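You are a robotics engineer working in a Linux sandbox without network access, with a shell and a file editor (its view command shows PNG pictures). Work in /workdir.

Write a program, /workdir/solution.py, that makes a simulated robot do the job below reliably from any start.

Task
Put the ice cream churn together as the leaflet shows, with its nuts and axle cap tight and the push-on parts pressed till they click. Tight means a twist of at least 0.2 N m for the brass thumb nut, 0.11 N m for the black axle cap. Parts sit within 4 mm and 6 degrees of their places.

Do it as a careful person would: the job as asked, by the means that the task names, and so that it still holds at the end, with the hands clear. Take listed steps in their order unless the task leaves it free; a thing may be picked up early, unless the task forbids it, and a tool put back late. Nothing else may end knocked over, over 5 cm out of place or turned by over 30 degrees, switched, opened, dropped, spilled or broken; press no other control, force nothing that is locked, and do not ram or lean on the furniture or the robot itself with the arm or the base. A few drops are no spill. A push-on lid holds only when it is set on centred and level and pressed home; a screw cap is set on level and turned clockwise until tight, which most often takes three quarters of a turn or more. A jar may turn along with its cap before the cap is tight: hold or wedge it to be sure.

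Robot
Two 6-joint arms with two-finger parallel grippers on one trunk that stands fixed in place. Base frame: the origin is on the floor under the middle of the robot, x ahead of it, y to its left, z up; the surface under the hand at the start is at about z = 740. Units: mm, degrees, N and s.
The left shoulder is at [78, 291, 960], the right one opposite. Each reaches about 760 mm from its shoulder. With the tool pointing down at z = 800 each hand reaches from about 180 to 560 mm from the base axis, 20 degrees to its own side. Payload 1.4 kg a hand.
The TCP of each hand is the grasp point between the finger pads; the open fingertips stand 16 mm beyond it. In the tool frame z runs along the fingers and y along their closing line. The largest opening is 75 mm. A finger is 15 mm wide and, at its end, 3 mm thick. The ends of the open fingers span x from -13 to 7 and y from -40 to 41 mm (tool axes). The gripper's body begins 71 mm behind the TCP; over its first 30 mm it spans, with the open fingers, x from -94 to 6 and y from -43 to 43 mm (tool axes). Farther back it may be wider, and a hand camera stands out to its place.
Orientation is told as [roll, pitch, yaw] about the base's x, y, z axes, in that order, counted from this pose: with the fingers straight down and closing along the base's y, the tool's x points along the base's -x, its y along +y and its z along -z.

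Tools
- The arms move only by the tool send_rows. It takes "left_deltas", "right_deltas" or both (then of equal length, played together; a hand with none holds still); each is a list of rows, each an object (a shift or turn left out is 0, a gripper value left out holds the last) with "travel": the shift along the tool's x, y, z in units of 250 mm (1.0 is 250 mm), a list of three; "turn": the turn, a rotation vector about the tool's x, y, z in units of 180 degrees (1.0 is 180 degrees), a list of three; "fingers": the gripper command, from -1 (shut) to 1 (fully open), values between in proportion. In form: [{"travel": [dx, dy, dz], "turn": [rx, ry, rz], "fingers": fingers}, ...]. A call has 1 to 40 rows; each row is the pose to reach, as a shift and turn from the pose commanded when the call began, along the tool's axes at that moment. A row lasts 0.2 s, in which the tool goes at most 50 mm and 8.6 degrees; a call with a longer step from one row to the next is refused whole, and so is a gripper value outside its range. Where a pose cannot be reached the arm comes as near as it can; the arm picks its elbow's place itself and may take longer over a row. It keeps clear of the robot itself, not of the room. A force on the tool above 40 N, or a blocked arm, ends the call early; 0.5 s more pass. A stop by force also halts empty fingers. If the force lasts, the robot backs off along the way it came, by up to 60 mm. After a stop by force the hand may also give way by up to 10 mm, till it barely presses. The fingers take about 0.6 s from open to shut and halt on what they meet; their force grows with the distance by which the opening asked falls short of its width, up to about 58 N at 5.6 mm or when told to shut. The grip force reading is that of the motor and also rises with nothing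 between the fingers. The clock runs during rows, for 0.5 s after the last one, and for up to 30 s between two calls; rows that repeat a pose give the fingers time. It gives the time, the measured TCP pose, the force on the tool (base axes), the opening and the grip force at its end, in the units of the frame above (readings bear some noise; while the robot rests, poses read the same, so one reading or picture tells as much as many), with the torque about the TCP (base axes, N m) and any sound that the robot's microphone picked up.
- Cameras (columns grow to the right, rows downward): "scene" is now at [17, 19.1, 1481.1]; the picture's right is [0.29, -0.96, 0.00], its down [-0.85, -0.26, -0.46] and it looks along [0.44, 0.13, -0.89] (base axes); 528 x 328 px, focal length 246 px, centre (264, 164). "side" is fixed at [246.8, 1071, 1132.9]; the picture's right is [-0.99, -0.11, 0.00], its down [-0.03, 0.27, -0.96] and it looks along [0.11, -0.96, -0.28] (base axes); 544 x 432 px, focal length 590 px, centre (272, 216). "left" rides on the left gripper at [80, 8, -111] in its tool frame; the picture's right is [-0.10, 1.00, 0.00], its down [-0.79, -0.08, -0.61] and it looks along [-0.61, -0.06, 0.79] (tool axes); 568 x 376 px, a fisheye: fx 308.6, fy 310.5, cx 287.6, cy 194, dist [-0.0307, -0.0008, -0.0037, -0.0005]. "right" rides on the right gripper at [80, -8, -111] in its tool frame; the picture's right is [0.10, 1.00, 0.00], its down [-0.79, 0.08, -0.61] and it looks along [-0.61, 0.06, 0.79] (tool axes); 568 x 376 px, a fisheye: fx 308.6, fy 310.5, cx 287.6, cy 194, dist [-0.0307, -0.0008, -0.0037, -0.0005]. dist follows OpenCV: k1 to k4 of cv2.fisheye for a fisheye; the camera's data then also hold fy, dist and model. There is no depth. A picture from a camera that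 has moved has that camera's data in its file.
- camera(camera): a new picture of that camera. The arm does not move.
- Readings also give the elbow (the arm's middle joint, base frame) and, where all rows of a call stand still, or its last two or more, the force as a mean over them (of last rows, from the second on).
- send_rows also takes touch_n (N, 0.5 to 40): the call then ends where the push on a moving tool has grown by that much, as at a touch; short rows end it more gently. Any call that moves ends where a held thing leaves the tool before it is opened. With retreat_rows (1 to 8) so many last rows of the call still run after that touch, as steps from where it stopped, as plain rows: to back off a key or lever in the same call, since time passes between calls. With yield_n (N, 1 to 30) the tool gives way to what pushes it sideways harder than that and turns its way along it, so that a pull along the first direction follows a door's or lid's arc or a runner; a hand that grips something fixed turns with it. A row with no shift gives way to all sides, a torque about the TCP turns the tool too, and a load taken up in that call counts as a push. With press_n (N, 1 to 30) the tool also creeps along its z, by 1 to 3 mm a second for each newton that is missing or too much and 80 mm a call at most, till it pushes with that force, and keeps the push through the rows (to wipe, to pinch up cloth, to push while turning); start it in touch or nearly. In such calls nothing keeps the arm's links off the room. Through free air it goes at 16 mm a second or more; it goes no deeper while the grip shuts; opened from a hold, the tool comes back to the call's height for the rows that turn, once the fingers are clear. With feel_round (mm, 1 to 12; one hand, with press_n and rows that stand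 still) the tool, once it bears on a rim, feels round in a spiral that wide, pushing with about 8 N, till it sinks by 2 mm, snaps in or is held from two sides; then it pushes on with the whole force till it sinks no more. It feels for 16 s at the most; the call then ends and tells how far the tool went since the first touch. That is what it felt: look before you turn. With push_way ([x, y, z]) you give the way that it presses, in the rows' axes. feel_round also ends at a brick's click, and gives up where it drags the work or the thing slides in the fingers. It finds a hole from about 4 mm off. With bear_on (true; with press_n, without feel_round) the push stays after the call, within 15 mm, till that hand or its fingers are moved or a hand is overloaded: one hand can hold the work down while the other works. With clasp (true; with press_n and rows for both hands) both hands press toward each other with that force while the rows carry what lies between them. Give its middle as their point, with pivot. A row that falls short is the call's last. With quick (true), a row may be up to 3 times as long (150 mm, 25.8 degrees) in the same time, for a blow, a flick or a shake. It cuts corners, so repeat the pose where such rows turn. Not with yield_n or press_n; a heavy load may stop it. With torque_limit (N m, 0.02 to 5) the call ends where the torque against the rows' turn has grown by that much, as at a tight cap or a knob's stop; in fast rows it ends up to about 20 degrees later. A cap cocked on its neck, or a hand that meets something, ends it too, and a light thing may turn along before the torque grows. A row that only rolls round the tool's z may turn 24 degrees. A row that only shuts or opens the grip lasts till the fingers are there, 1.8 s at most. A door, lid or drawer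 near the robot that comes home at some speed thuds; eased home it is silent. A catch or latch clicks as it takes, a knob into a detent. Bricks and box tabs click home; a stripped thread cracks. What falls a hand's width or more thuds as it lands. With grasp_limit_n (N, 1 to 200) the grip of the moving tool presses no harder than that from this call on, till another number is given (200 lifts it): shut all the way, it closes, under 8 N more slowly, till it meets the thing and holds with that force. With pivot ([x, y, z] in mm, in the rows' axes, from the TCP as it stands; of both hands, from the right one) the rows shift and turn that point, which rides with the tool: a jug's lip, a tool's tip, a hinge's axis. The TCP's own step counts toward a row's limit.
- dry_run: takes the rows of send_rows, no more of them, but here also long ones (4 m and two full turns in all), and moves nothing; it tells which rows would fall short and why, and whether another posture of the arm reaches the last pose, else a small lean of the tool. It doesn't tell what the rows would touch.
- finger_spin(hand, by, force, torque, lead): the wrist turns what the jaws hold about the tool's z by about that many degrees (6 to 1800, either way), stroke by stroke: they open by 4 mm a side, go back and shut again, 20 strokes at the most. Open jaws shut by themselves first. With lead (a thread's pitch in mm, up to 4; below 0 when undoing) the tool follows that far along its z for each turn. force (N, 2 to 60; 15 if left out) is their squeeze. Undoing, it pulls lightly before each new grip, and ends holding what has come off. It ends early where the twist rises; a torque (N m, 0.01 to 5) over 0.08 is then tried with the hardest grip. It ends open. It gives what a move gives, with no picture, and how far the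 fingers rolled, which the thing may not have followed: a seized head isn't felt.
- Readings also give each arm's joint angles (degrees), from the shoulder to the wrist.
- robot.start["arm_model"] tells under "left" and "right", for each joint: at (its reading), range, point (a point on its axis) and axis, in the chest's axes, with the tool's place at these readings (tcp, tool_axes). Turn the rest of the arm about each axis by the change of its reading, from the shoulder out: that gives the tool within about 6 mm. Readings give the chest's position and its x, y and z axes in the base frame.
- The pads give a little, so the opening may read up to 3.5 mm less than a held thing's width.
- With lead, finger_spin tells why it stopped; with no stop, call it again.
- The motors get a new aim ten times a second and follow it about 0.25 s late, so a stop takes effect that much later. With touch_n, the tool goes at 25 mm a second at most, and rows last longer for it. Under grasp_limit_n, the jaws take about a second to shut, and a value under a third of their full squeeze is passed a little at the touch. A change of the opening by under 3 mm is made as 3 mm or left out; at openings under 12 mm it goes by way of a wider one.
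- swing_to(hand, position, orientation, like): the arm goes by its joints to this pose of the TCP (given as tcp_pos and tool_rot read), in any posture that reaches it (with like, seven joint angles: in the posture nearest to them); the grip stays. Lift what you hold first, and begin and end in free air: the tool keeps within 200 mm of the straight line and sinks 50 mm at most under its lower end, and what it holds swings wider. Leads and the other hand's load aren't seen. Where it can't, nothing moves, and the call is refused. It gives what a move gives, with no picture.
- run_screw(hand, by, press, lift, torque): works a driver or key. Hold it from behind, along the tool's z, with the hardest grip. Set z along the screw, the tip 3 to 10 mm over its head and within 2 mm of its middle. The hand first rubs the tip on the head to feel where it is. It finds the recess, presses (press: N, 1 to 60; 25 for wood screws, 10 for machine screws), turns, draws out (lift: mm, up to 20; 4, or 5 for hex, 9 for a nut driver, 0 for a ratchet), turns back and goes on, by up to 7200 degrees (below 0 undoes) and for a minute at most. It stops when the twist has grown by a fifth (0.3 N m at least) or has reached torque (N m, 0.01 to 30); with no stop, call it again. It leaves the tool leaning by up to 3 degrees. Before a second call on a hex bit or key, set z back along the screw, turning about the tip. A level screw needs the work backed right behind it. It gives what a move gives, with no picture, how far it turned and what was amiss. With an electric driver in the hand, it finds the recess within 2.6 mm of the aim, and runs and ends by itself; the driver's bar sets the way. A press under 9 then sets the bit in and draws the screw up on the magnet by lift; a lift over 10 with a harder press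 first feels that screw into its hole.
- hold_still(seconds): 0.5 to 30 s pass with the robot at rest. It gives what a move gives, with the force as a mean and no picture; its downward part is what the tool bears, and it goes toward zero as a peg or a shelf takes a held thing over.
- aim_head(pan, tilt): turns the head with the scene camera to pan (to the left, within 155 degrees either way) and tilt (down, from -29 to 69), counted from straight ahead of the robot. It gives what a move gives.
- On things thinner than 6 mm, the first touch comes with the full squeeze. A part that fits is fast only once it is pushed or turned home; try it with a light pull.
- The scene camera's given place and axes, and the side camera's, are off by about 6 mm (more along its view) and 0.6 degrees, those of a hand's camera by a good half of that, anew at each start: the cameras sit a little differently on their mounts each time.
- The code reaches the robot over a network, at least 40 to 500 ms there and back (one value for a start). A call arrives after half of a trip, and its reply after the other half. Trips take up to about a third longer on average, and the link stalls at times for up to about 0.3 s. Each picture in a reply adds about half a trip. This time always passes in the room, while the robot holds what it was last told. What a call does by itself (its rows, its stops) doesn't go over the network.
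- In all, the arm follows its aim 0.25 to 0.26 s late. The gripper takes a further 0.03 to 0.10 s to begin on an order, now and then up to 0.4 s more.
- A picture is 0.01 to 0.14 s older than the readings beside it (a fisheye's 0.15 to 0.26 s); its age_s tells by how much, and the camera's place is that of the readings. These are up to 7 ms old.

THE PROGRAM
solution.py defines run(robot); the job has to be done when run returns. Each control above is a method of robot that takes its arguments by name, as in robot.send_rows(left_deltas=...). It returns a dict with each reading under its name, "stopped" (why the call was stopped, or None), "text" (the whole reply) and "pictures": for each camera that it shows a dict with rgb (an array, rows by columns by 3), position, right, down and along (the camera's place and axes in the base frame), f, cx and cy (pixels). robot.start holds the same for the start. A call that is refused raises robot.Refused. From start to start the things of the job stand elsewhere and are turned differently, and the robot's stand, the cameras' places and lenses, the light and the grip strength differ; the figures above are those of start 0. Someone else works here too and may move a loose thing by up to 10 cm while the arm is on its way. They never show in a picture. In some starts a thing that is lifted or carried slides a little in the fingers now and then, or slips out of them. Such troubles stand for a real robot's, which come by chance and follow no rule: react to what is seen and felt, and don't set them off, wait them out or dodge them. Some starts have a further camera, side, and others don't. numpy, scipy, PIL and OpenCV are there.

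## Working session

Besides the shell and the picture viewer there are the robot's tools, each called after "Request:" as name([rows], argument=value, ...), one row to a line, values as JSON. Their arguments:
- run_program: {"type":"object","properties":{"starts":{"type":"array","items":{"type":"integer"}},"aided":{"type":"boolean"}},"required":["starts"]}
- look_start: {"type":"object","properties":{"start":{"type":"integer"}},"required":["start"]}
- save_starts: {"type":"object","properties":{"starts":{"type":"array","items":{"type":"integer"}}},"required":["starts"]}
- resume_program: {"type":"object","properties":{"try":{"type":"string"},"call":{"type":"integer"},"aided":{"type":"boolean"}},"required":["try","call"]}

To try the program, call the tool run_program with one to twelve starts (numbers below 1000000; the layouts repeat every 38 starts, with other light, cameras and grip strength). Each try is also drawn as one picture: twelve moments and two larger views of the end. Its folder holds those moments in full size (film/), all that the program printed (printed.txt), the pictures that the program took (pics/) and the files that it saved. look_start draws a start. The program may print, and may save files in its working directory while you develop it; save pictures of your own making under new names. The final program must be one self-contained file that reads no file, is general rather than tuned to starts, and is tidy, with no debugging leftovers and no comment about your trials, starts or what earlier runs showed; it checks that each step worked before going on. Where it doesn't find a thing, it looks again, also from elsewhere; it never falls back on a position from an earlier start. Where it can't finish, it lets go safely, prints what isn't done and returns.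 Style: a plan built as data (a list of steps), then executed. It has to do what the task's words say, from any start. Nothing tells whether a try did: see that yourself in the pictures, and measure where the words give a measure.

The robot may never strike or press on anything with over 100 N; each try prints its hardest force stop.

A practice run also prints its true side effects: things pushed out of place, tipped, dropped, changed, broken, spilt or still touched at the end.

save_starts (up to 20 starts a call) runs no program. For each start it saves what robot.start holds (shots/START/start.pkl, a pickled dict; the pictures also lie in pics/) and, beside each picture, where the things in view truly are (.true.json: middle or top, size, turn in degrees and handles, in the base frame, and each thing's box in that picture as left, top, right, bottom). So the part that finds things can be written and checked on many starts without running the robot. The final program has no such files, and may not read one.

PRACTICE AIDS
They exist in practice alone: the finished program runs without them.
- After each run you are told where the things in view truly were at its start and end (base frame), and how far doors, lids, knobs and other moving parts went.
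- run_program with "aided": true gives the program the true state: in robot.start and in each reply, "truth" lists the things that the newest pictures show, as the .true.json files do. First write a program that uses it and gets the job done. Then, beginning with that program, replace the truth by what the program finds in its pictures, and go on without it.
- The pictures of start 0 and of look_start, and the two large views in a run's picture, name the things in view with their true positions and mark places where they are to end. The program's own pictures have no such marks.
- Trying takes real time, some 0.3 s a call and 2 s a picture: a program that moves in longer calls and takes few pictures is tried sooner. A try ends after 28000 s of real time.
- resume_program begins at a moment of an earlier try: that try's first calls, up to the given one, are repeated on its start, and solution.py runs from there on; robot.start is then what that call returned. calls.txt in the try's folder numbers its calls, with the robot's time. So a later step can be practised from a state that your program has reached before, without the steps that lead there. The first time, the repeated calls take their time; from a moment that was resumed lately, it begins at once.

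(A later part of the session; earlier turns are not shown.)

```bash
cd /workdir && ls -la . src dev && wc -l src/*.py dev/*.py && cat build.py && cat src/a_geom.py src/b_kin.py src/c_view.py
```

```text
.:
total 120
drwxr-xr-x  9 agent agent  4096 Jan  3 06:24 .
drwxr-xr-x 22 root  root   4096 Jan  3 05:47 ..
-rw-r--r--  1 agent agent   354 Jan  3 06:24 build.py
drwxr-xr-x  2 agent agent  4096 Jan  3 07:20 dev
-rw-r--r--  1 agent agent  1141 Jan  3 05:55 mont.py
drwxr-xr-x  2 agent agent  4096 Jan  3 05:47 pics
drwxr-xr-x 47 agent agent  4096 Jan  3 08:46 runs
drwxr-xr-x 40 agent agent  4096 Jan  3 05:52 shots
-rw-r--r--  1 agent agent 72091 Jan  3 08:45 solution.py
drwxr-xr-x  2 agent agent  4096 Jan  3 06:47 src
drwxr-xr-x  3 agent agent  4096 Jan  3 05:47 start0
-rw-r--r--  1 agent agent   688 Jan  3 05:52 tools_truth.py
drwxr-xr-x  2 agent agent  4096 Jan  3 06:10 v

dev:
total 268
drwxr-xr-x 2 agent agent  4096 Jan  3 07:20 .
drwxr-xr-x 9 agent agent  4096 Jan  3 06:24 ..
-rw-r--r-- 1 agent agent  1807 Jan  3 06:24 a_geom0.py
-rw-r--r-- 1 agent agent  4581 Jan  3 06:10 ba.py
-rw-r--r-- 1 agent agent  1865 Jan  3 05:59 base0.py
-rw-r--r-- 1 agent agent  4811 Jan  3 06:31 cal008.pkl
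-rw-r--r-- 1 agent agent  5078 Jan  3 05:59 collect1.py
-rw-r--r-- 1 agent agent  1810 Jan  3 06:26 collect2.py
-rw-r--r-- 1 agent agent 62588 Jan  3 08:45 core.py
-rw-r--r-- 1 agent agent   804 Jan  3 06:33 crops.py
-rw-r--r-- 1 agent agent   266 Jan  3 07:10 ed.py
-rw-r--r-- 1 agent agent  2255 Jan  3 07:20 fits.py
-rw-r--r-- 1 agent agent  2881 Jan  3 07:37 hooks.py
-rw-r--r-- 1 agent agent  1338 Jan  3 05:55 kin0.py
-rw-r--r-- 1 agent agent  1436 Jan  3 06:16 lay.py
-rw-r--r-- 1 agent agent  3593 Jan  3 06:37 off.py
-rw-r--r-- 1 agent agent   712 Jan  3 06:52 plays.py
-rw-r--r-- 1 agent agent  1106 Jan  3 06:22 plot.py
-rw-r--r-- 1 agent agent   562 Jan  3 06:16 rect.py
-rw-r--r-- 1 agent agent   249 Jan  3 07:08 said.py
-rw-r--r-- 1 agent agent  3201 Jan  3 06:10 shapes0.py
-rw-r--r-- 1 agent agent  3461 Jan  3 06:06 t1.py
-rw-r--r-- 1 agent agent  1971 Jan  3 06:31 t10.py
-rw-r--r-- 1 agent agent  1784 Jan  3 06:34 t11.py
-rw-r--r-- 1 agent agent   398 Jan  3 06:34 t12.py
-rw-r--r-- 1 agent agent   297 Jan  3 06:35 t13.py
-rw-r--r-- 1 agent agent   950 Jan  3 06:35 t14.py
-rw-r--r-- 1 agent agent   577 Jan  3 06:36 t15.py
-rw-r--r-- 1 agent agent  1164 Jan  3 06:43 t16.py
-rw-r--r-- 1 agent agent  1063 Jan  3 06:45 t17.py
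-rw-r--r-- 1 agent agent   644 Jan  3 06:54 t18.py
-rw-r--r-- 1 agent agent   467 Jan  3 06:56 t19.py
-rw-r--r-- 1 agent agent  1530 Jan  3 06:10 t2.py
-rw-r--r-- 1 agent agent   989 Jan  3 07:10 t20.py
-rw-r--r-- 1 agent agent   411 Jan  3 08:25 t21.py
-rw-r--r-- 1 agent agent  1301 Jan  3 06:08 t3.py
-rw-r--r-- 1 agent agent  3708 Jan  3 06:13 t4.py
-rw-r--r-- 1 agent agent   412 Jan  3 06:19 t5.py
-rw-r--r-- 1 agent agent   790 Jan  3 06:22 t6.py
-rw-r--r-- 1 agent agent   376 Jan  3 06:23 t7.py
-rw-r--r-- 1 agent agent   290 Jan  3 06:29 t8.py
-rw-r--r-- 1 agent agent  1815 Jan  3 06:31 t9.py
-rw-r--r-- 1 agent agent  2140 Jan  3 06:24 views.py
-rw-r--r-- 1 agent agent  5911 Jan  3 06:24 vis0.py
-rw-r--r-- 1 agent agent  5524 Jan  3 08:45 x1.py
-rw-r--r-- 1 agent agent  1092 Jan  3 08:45 x2.py
-rw-r--r-- 1 agent agent   936 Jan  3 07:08 x3.py

src:
total 88
drwxr-xr-x 2 agent agent 4096 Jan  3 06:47 .
drwxr-xr-x 9 agent agent 4096 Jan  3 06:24 ..
-rw-r--r-- 1 agent agent 2896 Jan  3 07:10 a_geom.py
-rw-r--r-- 1 agent agent 4340 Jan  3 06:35 b_kin.py
-rw-r--r-- 1 agent agent 6687 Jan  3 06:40 c_view.py
-rw-r--r-- 1 agent agent 8939 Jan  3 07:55 d_shape.py
-rw-r--r-- 1 agent agent 7971 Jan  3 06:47 e_fit.py
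-rw-r--r-- 1 agent agent 9465 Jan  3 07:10 f_find.py
-rw-r--r-- 1 agent agent 7723 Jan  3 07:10 g_arm.py
-rw-r--r-- 1 agent agent 5849 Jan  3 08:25 h_room.py
-rw-r--r-- 1 agent agent 1949 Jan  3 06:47 i_survey.py
-rw-r--r-- 1 agent agent 6769 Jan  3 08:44 j_handle.py
   120 src/a_geom.py
    97 src/b_kin.py
   132 src/c_view.py
   196 src/d_shape.py
   140 src/e_fit.py
   177 src/f_find.py
   146 src/g_arm.py
   103 src/h_room.py
    38 src/i_survey.py
   154 src/j_handle.py
    82 dev/a_geom0.py
    61 dev/ba.py
    26 dev/base0.py
    82 dev/collect1.py
    28 dev/collect2.py
  1303 dev/core.py
    16 dev/crops.py
     4 dev/ed.py
    35 dev/fits.py
    58 dev/hooks.py
    25 dev/kin0.py
    24 dev/lay.py
    55 dev/off.py
    12 dev/plays.py
    15 dev/plot.py
    10 dev/rect.py
     4 dev/said.py
    43 dev/shapes0.py
    53 dev/t1.py
    30 dev/t10.py
    27 dev/t11.py
     8 dev/t12.py
     7 dev/t13.py
    14 dev/t14.py
     8 dev/t15.py
    15 dev/t16.py
    11 dev/t17.py
    10 dev/t18.py
     7 dev/t19.py
    19 dev/t2.py
    17 dev/t20.py
     6 dev/t21.py
    19 dev/t3.py
    51 dev/t4.py
     7 dev/t5.py
    11 dev/t6.py
     8 dev/t7.py
     5 dev/t8.py
    22 dev/t9.py
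    27 dev/views.py
    96 dev/vis0.py
    76 dev/x1.py
    12 dev/x2.py
    13 dev/x3.py
  3765 total
import glob,sys
def text(): return ''.join(open(f).read() for f in sorted(glob.glob('/workdir/src/[a-z]_*.py')))
if __name__=='__main__':
    t=text()
    open('/workdir/dev/core.py','w').write(t)
    if len(sys.argv)>1:
        for f in sys.argv[1:]:
            if f!='final': t+='\n\n'+open(f).read()
        open('/workdir/solution.py','w').write(t)
import contextlib
import itertools
from dataclasses import dataclass, field
from functools import cache, cached_property

import cv2
import numpy as np
from scipy.spatial.transform import Rotation


# ---------------------------------------------------------------- poses
# Lengths are in mm and angles in degrees. A pose is a 4 x 4 matrix; all
# helpers also take stacks of them.

X, Y, UP = np.eye(3)
TABLE, BOARD = 740.0, 748.0


def turn(vector):
    """Rotation matrix of a rotation vector."""
    vector = np.asarray(vector, float)
    flat = Rotation.from_rotvec(np.radians(vector.reshape(-1, 3))).as_matrix()
    return flat.reshape(vector.shape[:-1] + (3, 3))


def turn_vector(matrix):
    flat = Rotation.from_matrix(matrix.reshape(-1, 3, 3)).as_rotvec(degrees=True)
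    return flat.reshape(matrix.shape[:-1])


def pose(position=(0, 0, 0), rotation=np.eye(3)):
    position = np.asarray(position, float)
    out = np.zeros(np.broadcast_shapes(position.shape[:-1], rotation.shape[:-2]) + (4, 4))
    out[..., :3, :3], out[..., :3, 3], out[..., 3, 3] = rotation, position, 1
    return out


def plane_turn(i, j, degrees):
    a = np.radians(degrees)
    out = np.zeros(np.shape(a) + (4, 4)) + np.eye(4)
    out[..., i, i] = out[..., j, j] = np.cos(a)
    out[..., j, i], out[..., i, j] = np.sin(a), -np.sin(a)
    return out


def rx(degrees):
    return plane_turn(1, 2, degrees)


def ry(degrees):
    return plane_turn(2, 0, degrees)


def rz(degrees):
    return plane_turn(0, 1, degrees)


def at(x=0.0, y=0.0, z=0.0):
    return pose(np.stack(np.broadcast_arrays(x, y, z), -1))


def origin(t):
    return t[..., :3, 3]


def axis(t, i=2):
    return t[..., :3, i]


def inv(t):
    back = np.swapaxes(t[..., :3, :3], -1, -2)
    return pose(-(back @ t[..., :3, 3:])[..., 0], back)


def rotate(t, vectors):
    return np.asarray(vectors) @ np.swapaxes(t[..., :3, :3], -1, -2)


def apply(t, points):
    """One point, or rows of points, carried by each pose."""
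    return rotate(t, points) + (origin(t) if np.ndim(points) == 1 else origin(t)[..., None, :])


def twist(v):
    """Pose of a shift and a rotation vector."""
    v = np.asarray(v, float)
    return pose(v[..., :3], turn(v[..., 3:]))


def untwist(t):
    return np.concatenate([origin(t), turn_vector(t[..., :3, :3])], -1)


def norm(v):
    return np.sqrt(dot(v, v))


def dot(a, b):
    return np.einsum("...i,...i", a, b)


def unit(v):
    return v / np.maximum(norm(v), 1e-9)[..., None]


def wrap(degrees, period=360.0):
    return (degrees + period / 2) % period - period / 2


def heading(v):
    return np.degrees(np.arctan2(v[..., 1], v[..., 0]))


def angle(a, b):
    return np.degrees(np.arccos(np.clip(dot(unit(a), unit(b)), -1, 1)))


def grid(*values):
    """All combinations of the values, one flat array for each argument."""
    return [g.ravel() for g in np.meshgrid(*values, indexing="ij")]


# ---------------------------------------------------------------- the arms' geometry

SIDES = {"left": 1, "right": -1}
JOINT_RANGE = np.array([[-100, 100], [-40, 118], [24, 160], [-88, 88], [2, 178], [-118, 118.0]])
WRIST_TO_TCP = np.array([44.0, 0.0, 166.3])


def links(side, q):
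    """Poses of the six joints and of the tool."""
    q = np.moveaxis(np.asarray(q, float), -1, 0)
    steps = [at(60, 300 * side, 960) @ rz(-side * q[0]), at(20) @ ry(q[1]), at(z=264) @ ry(q[2]),
             at(-60, 0, 245) @ ry(q[3]), at(z=74) @ rx(-side * (q[4] - 90)), rz(-side * q[5]),
             pose(WRIST_TO_TCP)]
    return list(itertools.accumulate(steps, np.matmul))


def joints_for(side, tool):
    """Joint angles of a tool pose; NaN where it is too far away."""
    wrist = apply(tool, -WRIST_TO_TCP) - [60, 300 * side, 960]
    swing = heading(wrist)
    m = rz(-swing) @ tool
    pitch = np.arctan2(m[..., 0, 2], m[..., 2, 2]) % (2 * np.pi)
    out = norm(wrist[..., :2]) - 20 - 74 * np.sin(pitch)
    up = wrist[..., 2] - 74 * np.cos(pitch)
    forearm = np.hypot(60, 245)
    cosine = (out ** 2 + up ** 2 - 264 ** 2 - forearm ** 2) / (2 * 264 * forearm)
    bend = np.arccos(np.where(abs(cosine) <= 1, cosine, np.nan))
    q2 = np.arctan2(out, up) - np.arctan2(forearm * np.sin(bend), 264 + forearm * np.cos(bend))
    q3 = bend + np.arctan2(60, 245)
    q5 = np.pi / 2 + side * np.arcsin(np.clip(m[..., 1, 2], -1, 1))
    q6 = -side * np.arctan2(m[..., 1, 0], m[..., 1, 1])
    return np.degrees(np.stack([np.radians(-side * swing), q2, q3, pitch - q2 - q3, q5, q6], -1))


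def joint_margin(q):
    """Degrees to the nearest end of a joint's range; negative beyond it."""
    return np.nan_to_num(np.minimum(q - JOINT_RANGE[:, 0], JOINT_RANGE[:, 1] - q).min(-1), nan=-99.0)


def joint_axes(side, frames):
    return [sign * axis(f, i) for f, (sign, i)
            in zip(frames, [(-side, 2), (1, 1), (1, 1), (1, 1), (-side, 0), (-side, 2)])]


def joint_torques(side, frames, point, force, moment=np.zeros(3)):
    """What a force (N) at a point and a moment (N m) put on each joint."""
    return np.stack([dot(np.cross(point - origin(f), force) / 1000 + moment, a)
                     for f, a in zip(frames, joint_axes(side, frames))], -1)


def droop(side, q):
    """How far the links hang beyond what the motors read, by flex and play."""
    f = links(side, q)
    masses = [(1.2, (origin(f[1]) + origin(f[2])) / 2), (1.0, (origin(f[2]) + origin(f[3])) / 2),
              (0.45, apply(f[3], 52 * UP)), (0.4, apply(f[4], 26 * UP)), (0.6, apply(f[5], 4 * X + 86 * UP))]
    load = sum(joint_torques(side, f, centre, -9.81 * mass * UP) * (np.arange(6) <= link)
               for link, (mass, centre) in enumerate(masses, 1))
    return load * [0, 0.035, 0, 0.3, 0.9, 0] + np.tanh(load / 0.03) * [0, 0, 0, 0.12, 0, 0]


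class Calibration:
    """How one arm and its camera truly stand, given what the motors read.

    `errors` holds six numbers each for the stand, the joints' zeros and the camera's mount.
    """

    USUAL = np.r_[0, 0, 0, 0, -0.9, 0, np.zeros(12)]
    SPREAD = np.array([1.5, 1.5, 1.5, 0.15, 0.35, 0.05, 0.4, 0.7, 0.5, 4, 2.5, 2.5, 0.3, 0.3, 0.4, 0.15, 0.15, 0.15])
    READY = np.array([0, 5, 95, 80, 90, 0.0])
    SHOULDER_PLAY = 0.15

    def __init__(self, side, mount, errors=USUAL):
        self.side, self.given_mount, self.errors = side, mount, errors
        self.zeros = errors[6:12]
        self.mount = twist(errors[12:]) @ mount
        read, true = origin(links(side, [self.READY, self.READY + self.zeros])[-1])
        self.stand = pose(read) @ twist(errors[:6]) @ pose(-true)

    def changed(self, by):
        return Calibration(self.side, self.given_mount, self.errors + by)

    def true_joints(self, q, swing=0):
        """`swing` is the sign of the shoulder's last move, which sets its play."""
        q = q + self.zeros - np.multiply.outer(swing * self.SHOULDER_PLAY, np.eye(6)[0])
        return q + droop(self.side, q)

    def tool(self, q, swing=0):
        return self.stand @ links(self.side, self.true_joints(q, swing))[-1]

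    def rough_joints(self, tool):
        return joints_for(self.side, inv(self.stand) @ tool) - self.zeros

    def joints(self, tool, swing=0):
        q = self.rough_joints(tool)
        return 2 * q + self.zeros - self.true_joints(q, swing)


# ---------------------------------------------------------------- pictures

FINGER = np.array([(6, 27, -68), (6.44, 22.75, -50), (6.11, 7.51, -12.66), (5.95, 2.68, 14.87), (5.57, 0, 14.44),
                   (-4.81, 0, 14.58), (-14.82, 0, 4), (-25.07, 0.45, -8), (-46.41, 1.94, -32), (-80, 2, -70)])


def sample(image, pixels):
    flat = np.asarray(pixels, np.float32).reshape(-1, 2)
    rows = np.pad(flat, ((0, 512 - len(flat) % 512), (0, 0))).reshape(-1, 512, 2)
    out = cv2.remap(image, rows, None, cv2.INTER_LINEAR, borderMode=cv2.BORDER_CONSTANT)
    return out.reshape((-1,) + image.shape[2:])[:len(flat)].reshape(pixels.shape[:-1] + image.shape[2:])


def grain(rgb, clear):
    """For each pixel: cosine and sine of twice the direction of its edge, if any, and whether it is clear."""
    u, v = (cv2.Sobel(rgb, cv2.CV_32F, i, 1 - i, scale=0.125) for i in (1, 0))
    uu, vv, uv = (cv2.transform(a * b, np.ones((1, 3))) * clear for a, b in ((u, u), (v, v), (u, v)))
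    return cv2.merge([(vv - uu) / (uu + vv + 50), -2 * uv / (uu + vv + 50), np.float32(clear)])


class View:
    """A picture of a hand's fisheye camera, with the posture that it was taken in."""

    SCATTER = np.array([0.3, 0.3, 0.3, 0.07, 0.07, 0.07])

    def __init__(self, arm, picture):
        self.arm, self.q, self.swing, self.opening = arm, arm.q, arm.swing, arm.opening
        self.rgb = np.asarray(picture["rgb"], np.uint8)
        self.smooth = cv2.GaussianBlur(self.rgb, (0, 0), 0.6)
        self.focal = np.array([picture["f"], picture["fy"]], np.float32)
        self.centre = np.array([picture["cx"], picture["cy"]], np.float32)
        self.dist = [float(k) for k in picture["dist"]]
        self.nudge = np.zeros(6)
        self.place()

    def place(self):
        """`nudge` is what this one picture lies off the calibrated arm."""
        self.camera = self.arm.calibration.tool(self.q, self.swing) @ self.arm.calibration.mount @ twist(self.nudge)
        self.tool = self.camera @ inv(self.arm.calibration.mount)

    @cached_property
    def clear(self):
        """1 where the picture shows the room, 0 on the gripper and the border."""
        mask = np.zeros(self.rgb.shape[:2], np.uint8)
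        cv2.circle(mask, tuple(map(int, self.centre)), 315, 1, -1)
        mask[:3] = mask[-3:] = mask[:, :3] = mask[:, -3:] = 0
        finger = FINGER + self.opening / 2 * Y
        palm = np.array([(0, -45, -62), (0, 45, -62), (6, 66, -66), (-15, 66, -100), (-15, -66, -100), (6, -66, -66)])
        for corners in (finger, finger * [1, -1, 1], palm):
            points = np.linspace(corners, np.roll(corners, -1, 0), 6, axis=1).reshape(-1, 3)
            outline = [np.int32(self.project(apply(inv(self.arm.calibration.mount), points)).round())]
            cv2.polylines(cv2.fillPoly(mask, outline, 0), outline, True, 0, 6)
        return mask

    @cached_property
    def grain(self):
        """The picture's grain, blurred and at half size."""
        return cv2.resize(cv2.GaussianBlur(grain(self.smooth, self.clear), (0, 0), 1), None, fx=0.5, fy=0.5)

    def bend(self, theta):
        k, t = self.dist, np.minimum(theta * theta, 2.5)
        return 1 + t * (k[0] + t * (k[1] + t * (k[2] + t * k[3])))

    def project(self, p):
        """Pixels of points given in the camera's frame."""
        r = np.hypot(p[..., 0], p[..., 1]) + 1e-6
        theta = np.arctan2(r, p[..., 2])
        return p[..., :2] * (theta * self.bend(theta) / r)[..., None] * self.focal + self.centre

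    def rays(self, pixels):
        flat = (pixels - self.centre) / self.focal
        theta = norm(flat)
        for _ in range(4):
            theta = norm(flat) / self.bend(theta)
        return np.concatenate([unit(flat) * np.sin(theta)[..., None], np.cos(theta)[..., None]], -1)


def camera_slopes(arm, views):
    """How each view's camera moves, in its own frame, with each of the arm's errors."""
    q, swing = np.array([v.q for v in views]), np.array([v.swing for v in views])
    cameras = np.array([c.tool(q, swing) @ c.mount for c in
                        [arm.calibration] + [arm.calibration.changed(0.01 * e) for e in np.eye(18)]])
    mine = np.array([v.arm is arm for v in views])
    return np.moveaxis(untwist(inv(cameras[0]) @ cameras[1:]), 0, -1) / 0.01 * mine[:, None, None]


def matched_rays(views):
    """Pairs of views and the rays along which both see the same detail."""
    sift, found = cv2.SIFT_create(500, contrastThreshold=0.025), []
    for view in views:
        keys, marks = sift.detectAndCompute(cv2.cvtColor(view.rgb, cv2.COLOR_RGB2GRAY), view.clear)
        found.append((np.array([k.pt for k in keys]) - 0.25, marks))
    pairs, rays = [], []
    for i, j in itertools.combinations(range(len(views)), 2):
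        if min(len(found[i][0]), len(found[j][0])) > 1:
            for best, second in cv2.BFMatcher().knnMatch(found[i][1], found[j][1], k=2):
                a, b = found[i][0][best.queryIdx], found[j][0][best.trainIdx]
                if best.distance < 0.7 * second.distance and norm(a - b) > 8:
                    pairs.append((i, j))
                    rays.append((views[i].rays(a), views[j].rays(b)))
    return np.array(pairs), np.array(rays)


def calibrate_by_details(arms, views):
    """First calibration: rays to the same detail have to meet."""
    pairs, rays = matched_rays(views)

    def misses(cameras):
        way = (cameras[pairs][..., :3, :3] @ rays[..., None])[..., 0]
        base = unit(origin(cameras)[pairs[:, 0]] - origin(cameras)[pairs[:, 1]])
        planes = np.cross(way, base[:, None])
        return np.degrees(dot(planes[:, 0], way[:, 1]) / norm(norm(planes)))

    spread = np.tile(Calibration.SPREAD, len(arms))
    for scale in np.geomspace(3, 0.15, 12):
        cameras = np.array([v.camera for v in views])
        slopes = np.concatenate([camera_slopes(arm, views) for arm in arms], -1)
        miss = misses(cameras)
        slope = np.array([misses(cameras @ twist(0.01 * s)) - miss for s in np.moveaxis(slopes, -1, 0)]).T / 0.01
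        off = np.concatenate([arm.calibration.errors - Calibration.USUAL for arm in arms])
        step = np.zeros(len(off))
        for _ in range(4):
            weight = 0.3 / (scale ** 2 + (miss + slope @ step) ** 2) / (1 + ((miss + slope @ step) / scale / 3) ** 2)
            step = -np.linalg.solve(slope.T * weight @ slope + np.diag(spread ** -2),
                                    slope.T * weight @ miss + off / spread ** 2)
        for arm, change in zip(arms, step.reshape(len(arms), -1)):
            arm.calibration = arm.calibration.changed(change)
        for view in views:
            view.place()
    return len(miss), np.mean(abs(miss) < 0.3)
```

```bash
cd /workdir && cat src/d_shape.py src/e_fit.py
```

```text
# ---------------------------------------------------------------- shapes

# A sharp rim shows from all sides, a soft one only against what lies behind it.
NONE, SHARP, SOFT = range(3)


class Shape:
    """A solid of upright tubes and blocks, with sample points on its edges."""

    def __init__(self, step):
        self.step, self.tubes, self.blocks = step, [], []
        self.edges, self.soft_edges, self.walls = np.zeros((0, 2, 3)), np.zeros((0, 2, 3)), np.zeros((0, 5))

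    def spaced(self, length):
        count = max(1, int(length / self.step + 0.01))
        return (np.arange(count)[:, None] + 0.5) / count

    def lines(self, *corners):
        corners = np.array(corners, float)
        for a, b in zip(corners, corners[1:]):
            points = a + self.spaced(norm(b - a)) * (b - a)
            self.edges = np.r_[self.edges, np.stack([points, 0 * points + unit(b - a)], 1)]
        return self

    def ring(self, r, z, x=0, rim=SHARP):
        turns = rz(360 * self.spaced(max(2 * np.pi * r, 14 * self.step))[:, 0])
        points = np.stack([r * axis(turns, 0) + [x, 0, z], axis(turns, 1)], 1)
        if rim == SHARP:
            self.edges = np.r_[self.edges, points]
        elif rim == SOFT:
            self.soft_edges = np.r_[self.soft_edges, points]
        return self

    def tube(self, r, z0, z1, x=0, bore=0, rims=(SHARP, SHARP)):
        """`r` and `bore` are radii, or pairs of them for foot and top."""
        r, bore = np.broadcast_to(r, 2), np.broadcast_to(bore, 2)
        self.tubes.append((x, z0, z1, r, bore))
        for radius, z, rim in zip([*r, *bore], (z0, z1) * 2, rims * 2):
            if radius:
                self.ring(radius, z, x, rim)
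        t = self.spaced(z1 - z0)
        self.walls = np.r_[self.walls, [x, 0, z0, r[0], (r[1] - r[0]) / (z1 - z0)] + t * [0, 0, z1 - z0, r[1] - r[0], 0]]
        return self

    def block(self, *spans):
        low, high = np.sort(spans).T
        self.blocks.append(((low + high) / 2, (high - low) / 2))
        for a, b in itertools.combinations(itertools.product(*spans), 2):
            if np.not_equal(a, b).sum() == 1:
                self.lines(a, b)
        return self

    def finish(self):
        """Drops the edges where pieces merge, and scatters points through the solid."""
        points, along = self.edges[:, :1], self.edges[:, 1:]
        around = np.radians(np.arange(5, 360, 15))[:, None]
        across = unit(np.cross(along, [0.3, 0.5, 0.8]))
        probes = points + 0.3 * (np.cos(around) * across + np.sin(around) * np.cross(along, across))
        filled = (self.distance(probes) < 0).mean(1)
        self.edges = self.edges[(abs(filled - 0.5) > 0.1) & (filled < 0.95)]
        self.hull = np.r_[self.edges[:, 0], self.soft_edges[:, 0],
                          *[self.walls[:, :3] + self.walls[:, 3:4] * way for way in (X, -X, Y, -Y)]]
        low, high = self.hull.min(0), self.hull.max(0)
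        self.centre = (low + high) / 2
        self.radius = norm(self.hull - self.centre).max()
        cloud = np.random.default_rng(0).uniform(low, high, (6000, 3))
        self.core = cloud[self.distance(cloud) < -0.7]
        return self

    def distance(self, p):
        """Distance of points from the solid, negative inside."""
        gaps = [abs(p - centre) - half for centre, half in self.blocks]
        for x, z0, z1, r, bore in self.tubes:
            out, z = np.hypot(p[..., 0] - x, p[..., 1]), p[..., 2]
            wall = out - np.interp(z, (z0, z1), r)
            if bore[0]:
                wall = np.maximum(wall, np.interp(z, (z0, z1), bore) - out)
            gaps.append(np.stack([wall, np.maximum(z0 - z, z - z1)], -1))
        return np.min([norm(np.maximum(g, 0)) + np.minimum(g.max(-1), 0) for g in gaps], 0)

    def hides(self, p, eye, skin=0.15):
        """Whether the solid stands between each point and the eye."""
        way, hidden = eye - p + 1e-6, np.zeros(len(p), bool)
        for centre, half in self.blocks:
            middle, span = (centre - p) / way, (half - skin) / abs(way)
            hidden |= np.maximum((middle - span).max(1), 0) < np.minimum((middle + span).min(1), 1)
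        for x, z0, z1, r, bore in self.tubes:
            start = p - x * X
            ends = np.sort(np.clip(([[z0 + skin], [z1 - skin]] - p[:, 2]) / way[:, 2], 0, 1), 0)
            nearest = np.clip(-dot(start[:, :2], way[:, :2]) / dot(way[:, :2], way[:, :2]), *ends)
            stops = start + np.r_[ends, [nearest]][..., None] * way
            out, z = norm(stops[..., :2]), stops[..., 2]
            through = (out < np.interp(z, (z0, z1), bore) + skin).all(0)
            hidden |= (ends[0] < ends[1]) & (out < np.interp(z, (z0, z1), r) - skin).any(0) & ~through
        return hidden

    def outline(self, eye):
        """Points and directions of the edges and contours that the eye sees."""
        middle, r, flare = self.walls[:, :3], self.walls[:, 3:4], self.walls[:, 4:]
        cosine = (r[:, 0] + flare[:, 0] * (eye - middle)[:, 2]) / (norm((eye - middle)[:, :2]) + 1e-6)
        soft = self.soft_edges[:, 0]
        found = [self.edges, self.soft_edges[self.distance(soft + unit(soft - eye)) > 0.01]]
        for sign in (-1, 1):
            out = axis(rz(heading(eye - middle) + sign * np.degrees(np.arccos(np.clip(cosine, -1, 1)))), 0)
            found.append(np.stack([middle + r * out, unit(flare * out + UP)], 1)[abs(cosine) < 0.95])
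        found = np.concatenate(found)
        found = found[abs(dot(found[:, 1], unit(eye - found[:, 0]))) < 0.97]
        return found[~self.hides(found[:, 0], eye)].transpose(1, 0, 2)


def pail_shape():
    s = Shape(6).tube((70.3, 78), 0, 112.2, bore=(62.3, 69.8)).tube(66, 0, 10, rims=(NONE, NONE))
    s.tube(50.2, 10, 13.8, bore=44.3, rims=(NONE, SHARP))
    for z in (19.5, 29.5, 86, 96):
        s.ring(71.4 + 0.069 * z, z)
    s.step = 2.5
    for k in (-1, 1):
        s.block((k * 76.8, k * 102), (-14, 14), (125, 130)).block((k * 76.8, k * 81.8), (-14, 14), (85, 130))
        s.tube(4, 130, 150, k * 90, rims=(SHARP, NONE))
    s.finish().core = np.c_[*grid((-98, -82, 82, 98), (-10, -7, 7, 10), 127)]
    return s


def dasher_shape():
    s = Shape(4)
    for reach, height in [((27.3, 37), (0, 71)), ((-37, -27.3), (0, 71)), ((-37, 37), (0, 8)), ((-37, 37), (61.7, 71))]:
        s.block(reach, (-2, 2), height).block((-2, 2), reach, height)
    s.tube(4, 0, 71, rims=(NONE, NONE)).step = 1.5
    return s.tube(7, 71, 88).tube(4, 88, 138.6, rims=(NONE, NONE)).finish()


def bridge_shape():
    s = Shape(3).block((-103, 103), (-16, 16), (0, 8)).block((-20, 64), (-27, 27), (8, 12))
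    return s.tube(4, 12, 49.6, 36, rims=(SHARP, NONE)).finish().ring(4.7, 8, -90).ring(4.7, 8, 90).ring(5.8, 12)


def gear_shape(teeth, height, bore, hubs=()):
    pitch, corners = 0.9 * teeth, []
    for tooth in rz(np.arange(teeth) * 360 / teeth):
        corners += list(apply(tooth, [(pitch - 2, -1.9, height), (pitch + 1.7, -0.7, height),
                                      (pitch + 1.7, 0.7, height), (pitch - 2, 1.9, height)]))
    s = Shape(2).tube(pitch - 0.6, 0, height, bore=bore, rims=(NONE, NONE)).ring(bore, 0).ring(bore, height)
    s.walls[:, 3] = pitch + 1.5
    for r, z0, z1 in hubs:
        s.tube(r, z0, z1, bore=bore, rims=(NONE, SHARP))
    return s.finish().lines(*corners, corners[0])


def cover_shape():
    s = Shape(3).block((-45, 45), (-30, 30), (0, 19)).finish()
    s.step = 1.5
    return s.ring(11.9, 19, 14)


def crank_shape():
    s = Shape(2.5).tube(14, 0, 10, bore=8.3).block((10, 55), (-6.6, 6.6), (0, 9.5)).tube(11, 0, 9.5, 60)
    return s.tube(3.8, 9.5, 24, 60, rims=(SHARP, NONE)).finish()


def grip_shape():
    s = Shape(2).tube(11, 0, 15, bore=4.5, rims=(SHARP, NONE)).tube((11, 12), 15, 30, rims=(NONE, SOFT))
    return s.tube((12, 8), 30, 36, rims=(NONE, SOFT)).tube((8, 1), 36, 38, rims=(NONE, NONE)).finish()


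def leaflet_shape():
    s = Shape(100)
    for z in range(0, 270, 45):
        s.block((0.36 * z, 193), (-210, 210), (z, z + 45))
    return s.finish()


def finger_shape(opening):
    """The outline of both fingers as the hand's camera sees it."""
    s = Shape(2.5)
    for sign in (-1, 1):
        s.lines(*(FINGER[1:-1] + opening / 2 * Y) * [1, sign, 1])
    return s


SHAPES = {
    "leaflet": leaflet_shape(),
    "pail": pail_shape(),
    "can": Shape(4).tube(42, 0, 100, bore=39).tube(40, 0, 4, rims=(NONE, NONE)).finish(),
    "dasher": dasher_shape(),
    "lid": Shape(3).tube(45, 0, 8, rims=(NONE, SHARP)).tube(13, 8, 21.5, bore=4.9).finish(),
    "bridge": bridge_shape(),
    "nut": Shape(2).tube(13.05, 0, 15, bore=4.2).finish(),
    "large gear": gear_shape(26, 10, 4.3, [(10.3, 10, 17), (7.5, 17, 28)]),
    "small gear": gear_shape(14, 10, 4.1),
    "cover": cover_shape(),
    "crank": crank_shape(),
    "grip": grip_shape(),
    "cap": Shape(2).tube(11.8, 0, 11.8, rims=(SOFT, SOFT)).tube((11.8, 4), 11.8, 15.5, rims=(NONE, SOFT)).finish(),
}


# ---------------------------------------------------------------- fitting shapes to pictures

LOOSE = (8, 8, 5, 5, 5, 30)


def carry(t):
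    """Matrix that tells a small shift and turn of the frame `t` in the frame around it."""
    r = t[:3, :3]
    return np.block([[r, np.radians(np.cross(origin(t), r.T).T)], [0 * r, r]])


def edge_offsets(view, pixels, normals, reach):
    """How far from each pixel the picture has an edge, along the normal, and how strong that is."""
    steps = np.arange(-reach - 1, reach + 1.01, 0.5)
    across = pixels[:, None] + steps[:, None] * normals[:, None]
    along = (normals[:, ::-1] * [-1.2, 1.2])[:, None]
    strips = sample(view.smooth, np.array([across - along, across, across + along])).astype(np.float32)
    rise = norm((strips[:, :, 2:] - strips[:, :, :-2]).mean(0))
    slant = norm(strips[2] - strips[0])[:, 2:-2] / 2.4
    before, peak, after, steps = rise[:, :-2], rise[:, 1:-1], rise[:, 2:], steps[2:-2]
    merit = np.sqrt(peak) * np.exp(-1.4 * (steps / reach) ** 2) * ((peak > before) & (peak >= after) & (peak > 4 + slant))
    best = np.arange(len(pixels)), merit.argmax(1)
    shift = (before - after)[best] / np.minimum((before - 2 * peak + after)[best], -1e-6) / 4
    return np.where(merit[best] > 0, [steps[best[1]] + shift, peak[best]], 0)


def edge_terms(view, placed, points, directions, reach, masked=True):
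    """For edge points of a thing that is `placed` in the camera's frame: how each moves with the
    thing, how far it is off the picture's edge (px), and how much it counts."""
    p = apply(placed, points)
    seen = sample(view.clear, view.project(p)) >= masked
    pixels = view.project(p[seen])
    slopes = (view.project(p[seen, None] + 0.01 * placed[:3, :3].T) - pixels[:, None]) / 0.01
    normals = unit((directions[seen, :, None] * slopes).sum(1))[:, ::-1] * [-1, 1]
    slopes = dot(slopes, normals[:, None])
    offsets, strength = edge_offsets(view, pixels, normals, reach)
    scale = 0.15 + 0.25 * reach
    weights = strength ** 2 / (strength ** 2 + 100) / (scale ** 2 + offsets ** 2)
    return np.c_[slopes, np.radians(np.cross(points[seen], slopes))], offsets, weights


def calibrate_mount(arm, views):
    """Finds where the fingers truly stand before their camera."""
    points, directions = finger_shape(views[0].opening).edges.transpose(1, 0, 2)
    mount = arm.calibration.mount
    for reach in (24, 16, 10, 6, 4, 2, 2, 1.5):
        terms = [edge_terms(view, inv(mount), points, directions, reach, masked=False) for view in views]
        slopes, offsets, weights = map(np.concatenate, zip(*terms))
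        normal = slopes.T * weights @ slopes + np.diag([0, 0, 0, 50, 50, 50])
        mount = twist(-np.linalg.solve(normal, slopes.T * weights @ offsets)) @ mount
    arm.calibration = Calibration(arm.side, mount)
    return np.median(abs(offsets))


class Thing:
    """A part and its pose: in the room, or in the tool frame of the arm that holds it."""

    def __init__(self, kind, place):
        self.kind, self.shape, self.pose, self.holder, self.match = kind, SHAPES[kind], place, None, 0.0
        self.expect(place, LOOSE)

    def expect(self, place, spread, frame=np.eye(4)):
        """Tells the fits where it should be, and how far it may stray in a frame that is fixed to it."""
        self.expected, self.spread, self.frame = place, np.array(spread, float), frame

    def expect_at_rest(self, spread):
        """Expects it flat on the table or on a board, if it nearly is."""
        up = self.pose[2, :3]
        flat = np.sign(up[2]) * UP if abs(up[2]) > 0.7 else unit(up * [1, 1, 0])
        place = self.pose @ pose(self.shape.centre, turn(np.degrees(np.cross(flat, up)))) @ pose(-self.shape.centre)
        foot = apply(place, self.shape.hull)[:, 2].min() if flat[2] < 1 else place[2, 3]
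        drop = min(TABLE - foot, BOARD - foot, key=abs)
        if angle(up, flat) * self.shape.radius < 100 and abs(drop) < 6:
            self.expect(at(z=drop) @ place, (8, 8, spread, spread, spread, 30), pose(rotation=place[:3, :3].T))
        else:
            self.expect(self.pose, LOOSE)

    def distance(self, points):
        return self.shape.distance(apply(inv(self.pose), points))

    def seen_from(self, view):
        return inv(view.arm.calibration.mount if self.holder else view.camera) @ self.pose

    def terms(self, view, others, reach):
        placed = self.seen_from(view)
        middle = apply(placed, self.shape.centre)
        if self.holder not in (None, view.arm) or middle[2] + self.shape.radius < 0.55 * norm(middle) \
                or norm(middle) > 450 + 2 * self.shape.radius:
            return np.zeros((0, 6)), np.zeros(0), np.zeros(0)
        points, directions = self.shape.outline(origin(inv(placed)))
        for other in others:
            if other is not self and other.holder in (None, view.arm) and other.kind != "cover":
                there = other.seen_from(view)
                centre = apply(there, other.shape.centre)
                if np.radians(angle(centre, middle)) < 1.2 * (other.shape.radius / norm(centre) + self.shape.radius / norm(middle)):
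                    free = ~other.shape.hides(apply(inv(there) @ placed, points), origin(inv(there)))
                    points, directions = points[free], directions[free]
        return edge_terms(view, placed, points, directions, reach)


def adjust(views, things, reaches, others=(), arms=(), steady=False):
    """Fits the things, and the calibration of `arms`, to the edges in the views. Each round looks
    for edges within its reach (px). Leaves in `match` the share of each thing's edges that were seen."""
    first_arm, first_view = 6 * len(things), 6 * len(things) + 18 * len(arms)
    size = first_view + 6 * len(views)
    for reach in reaches:
        normal, pull, tally = np.zeros((size, size)), np.zeros(size), np.zeros((len(things), 2))

        def add(rows, slopes, offsets, weights):
            normal[:] += rows.T @ (slopes.T * weights @ slopes) @ rows
            pull[:] += rows.T @ (slopes.T * weights @ offsets)

        for i, thing in enumerate(things):
            off = untwist(inv(thing.pose @ thing.frame) @ thing.expected @ thing.frame)
            add(np.eye(6, size, 6 * i), carry(inv(thing.frame)), off, 1 / (thing.spread ** 2 + off ** 2 / 6))
        for i, arm in enumerate(arms):
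            add(np.eye(18, size, first_arm + 18 * i), np.eye(18),
                Calibration.USUAL - arm.calibration.errors, Calibration.SPREAD ** -2)
        moves = np.concatenate([np.zeros((len(views), 6, first_arm)), *[camera_slopes(arm, views) for arm in arms],
                                np.eye(6 * len(views)).reshape(len(views), 6, -1)], -1)
        for j, view in enumerate(views):
            add(np.eye(6, size, first_view + 6 * j), np.eye(6), -view.nudge, View.SCATTER ** -2)
            for i, thing in enumerate(things):
                slopes, offsets, weights = thing.terms(view, others, reach)
                if len(offsets):
                    rows = np.eye(6, size, 6 * i) - (0 if thing.holder else carry(inv(thing.seen_from(view))) @ moves[j])
                    add(rows, slopes, offsets, weights / (1 + len(offsets) / 150))
                    tally[i] += (weights * (0.15 + 0.25 * reach) ** 2).sum(), len(offsets)
        step, free = np.zeros(size), first_view if steady else size
        step[:free] = np.linalg.solve(normal[:free, :free], pull[:free])
        for thing, change, (hits, count) in zip(things, step[:first_arm].reshape(-1, 6), tally):
            thing.pose, thing.match, thing.sightings = thing.pose @ twist(change), hits / (count + 10), count
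        for arm, change in zip(arms, step[first_arm:first_view].reshape(-1, 18)):
            arm.calibration = arm.calibration.changed(change)
        for view, change in zip(views, step[first_view:].reshape(-1, 6)):
            if not steady:
                view.nudge = view.nudge + change
                view.place()
```

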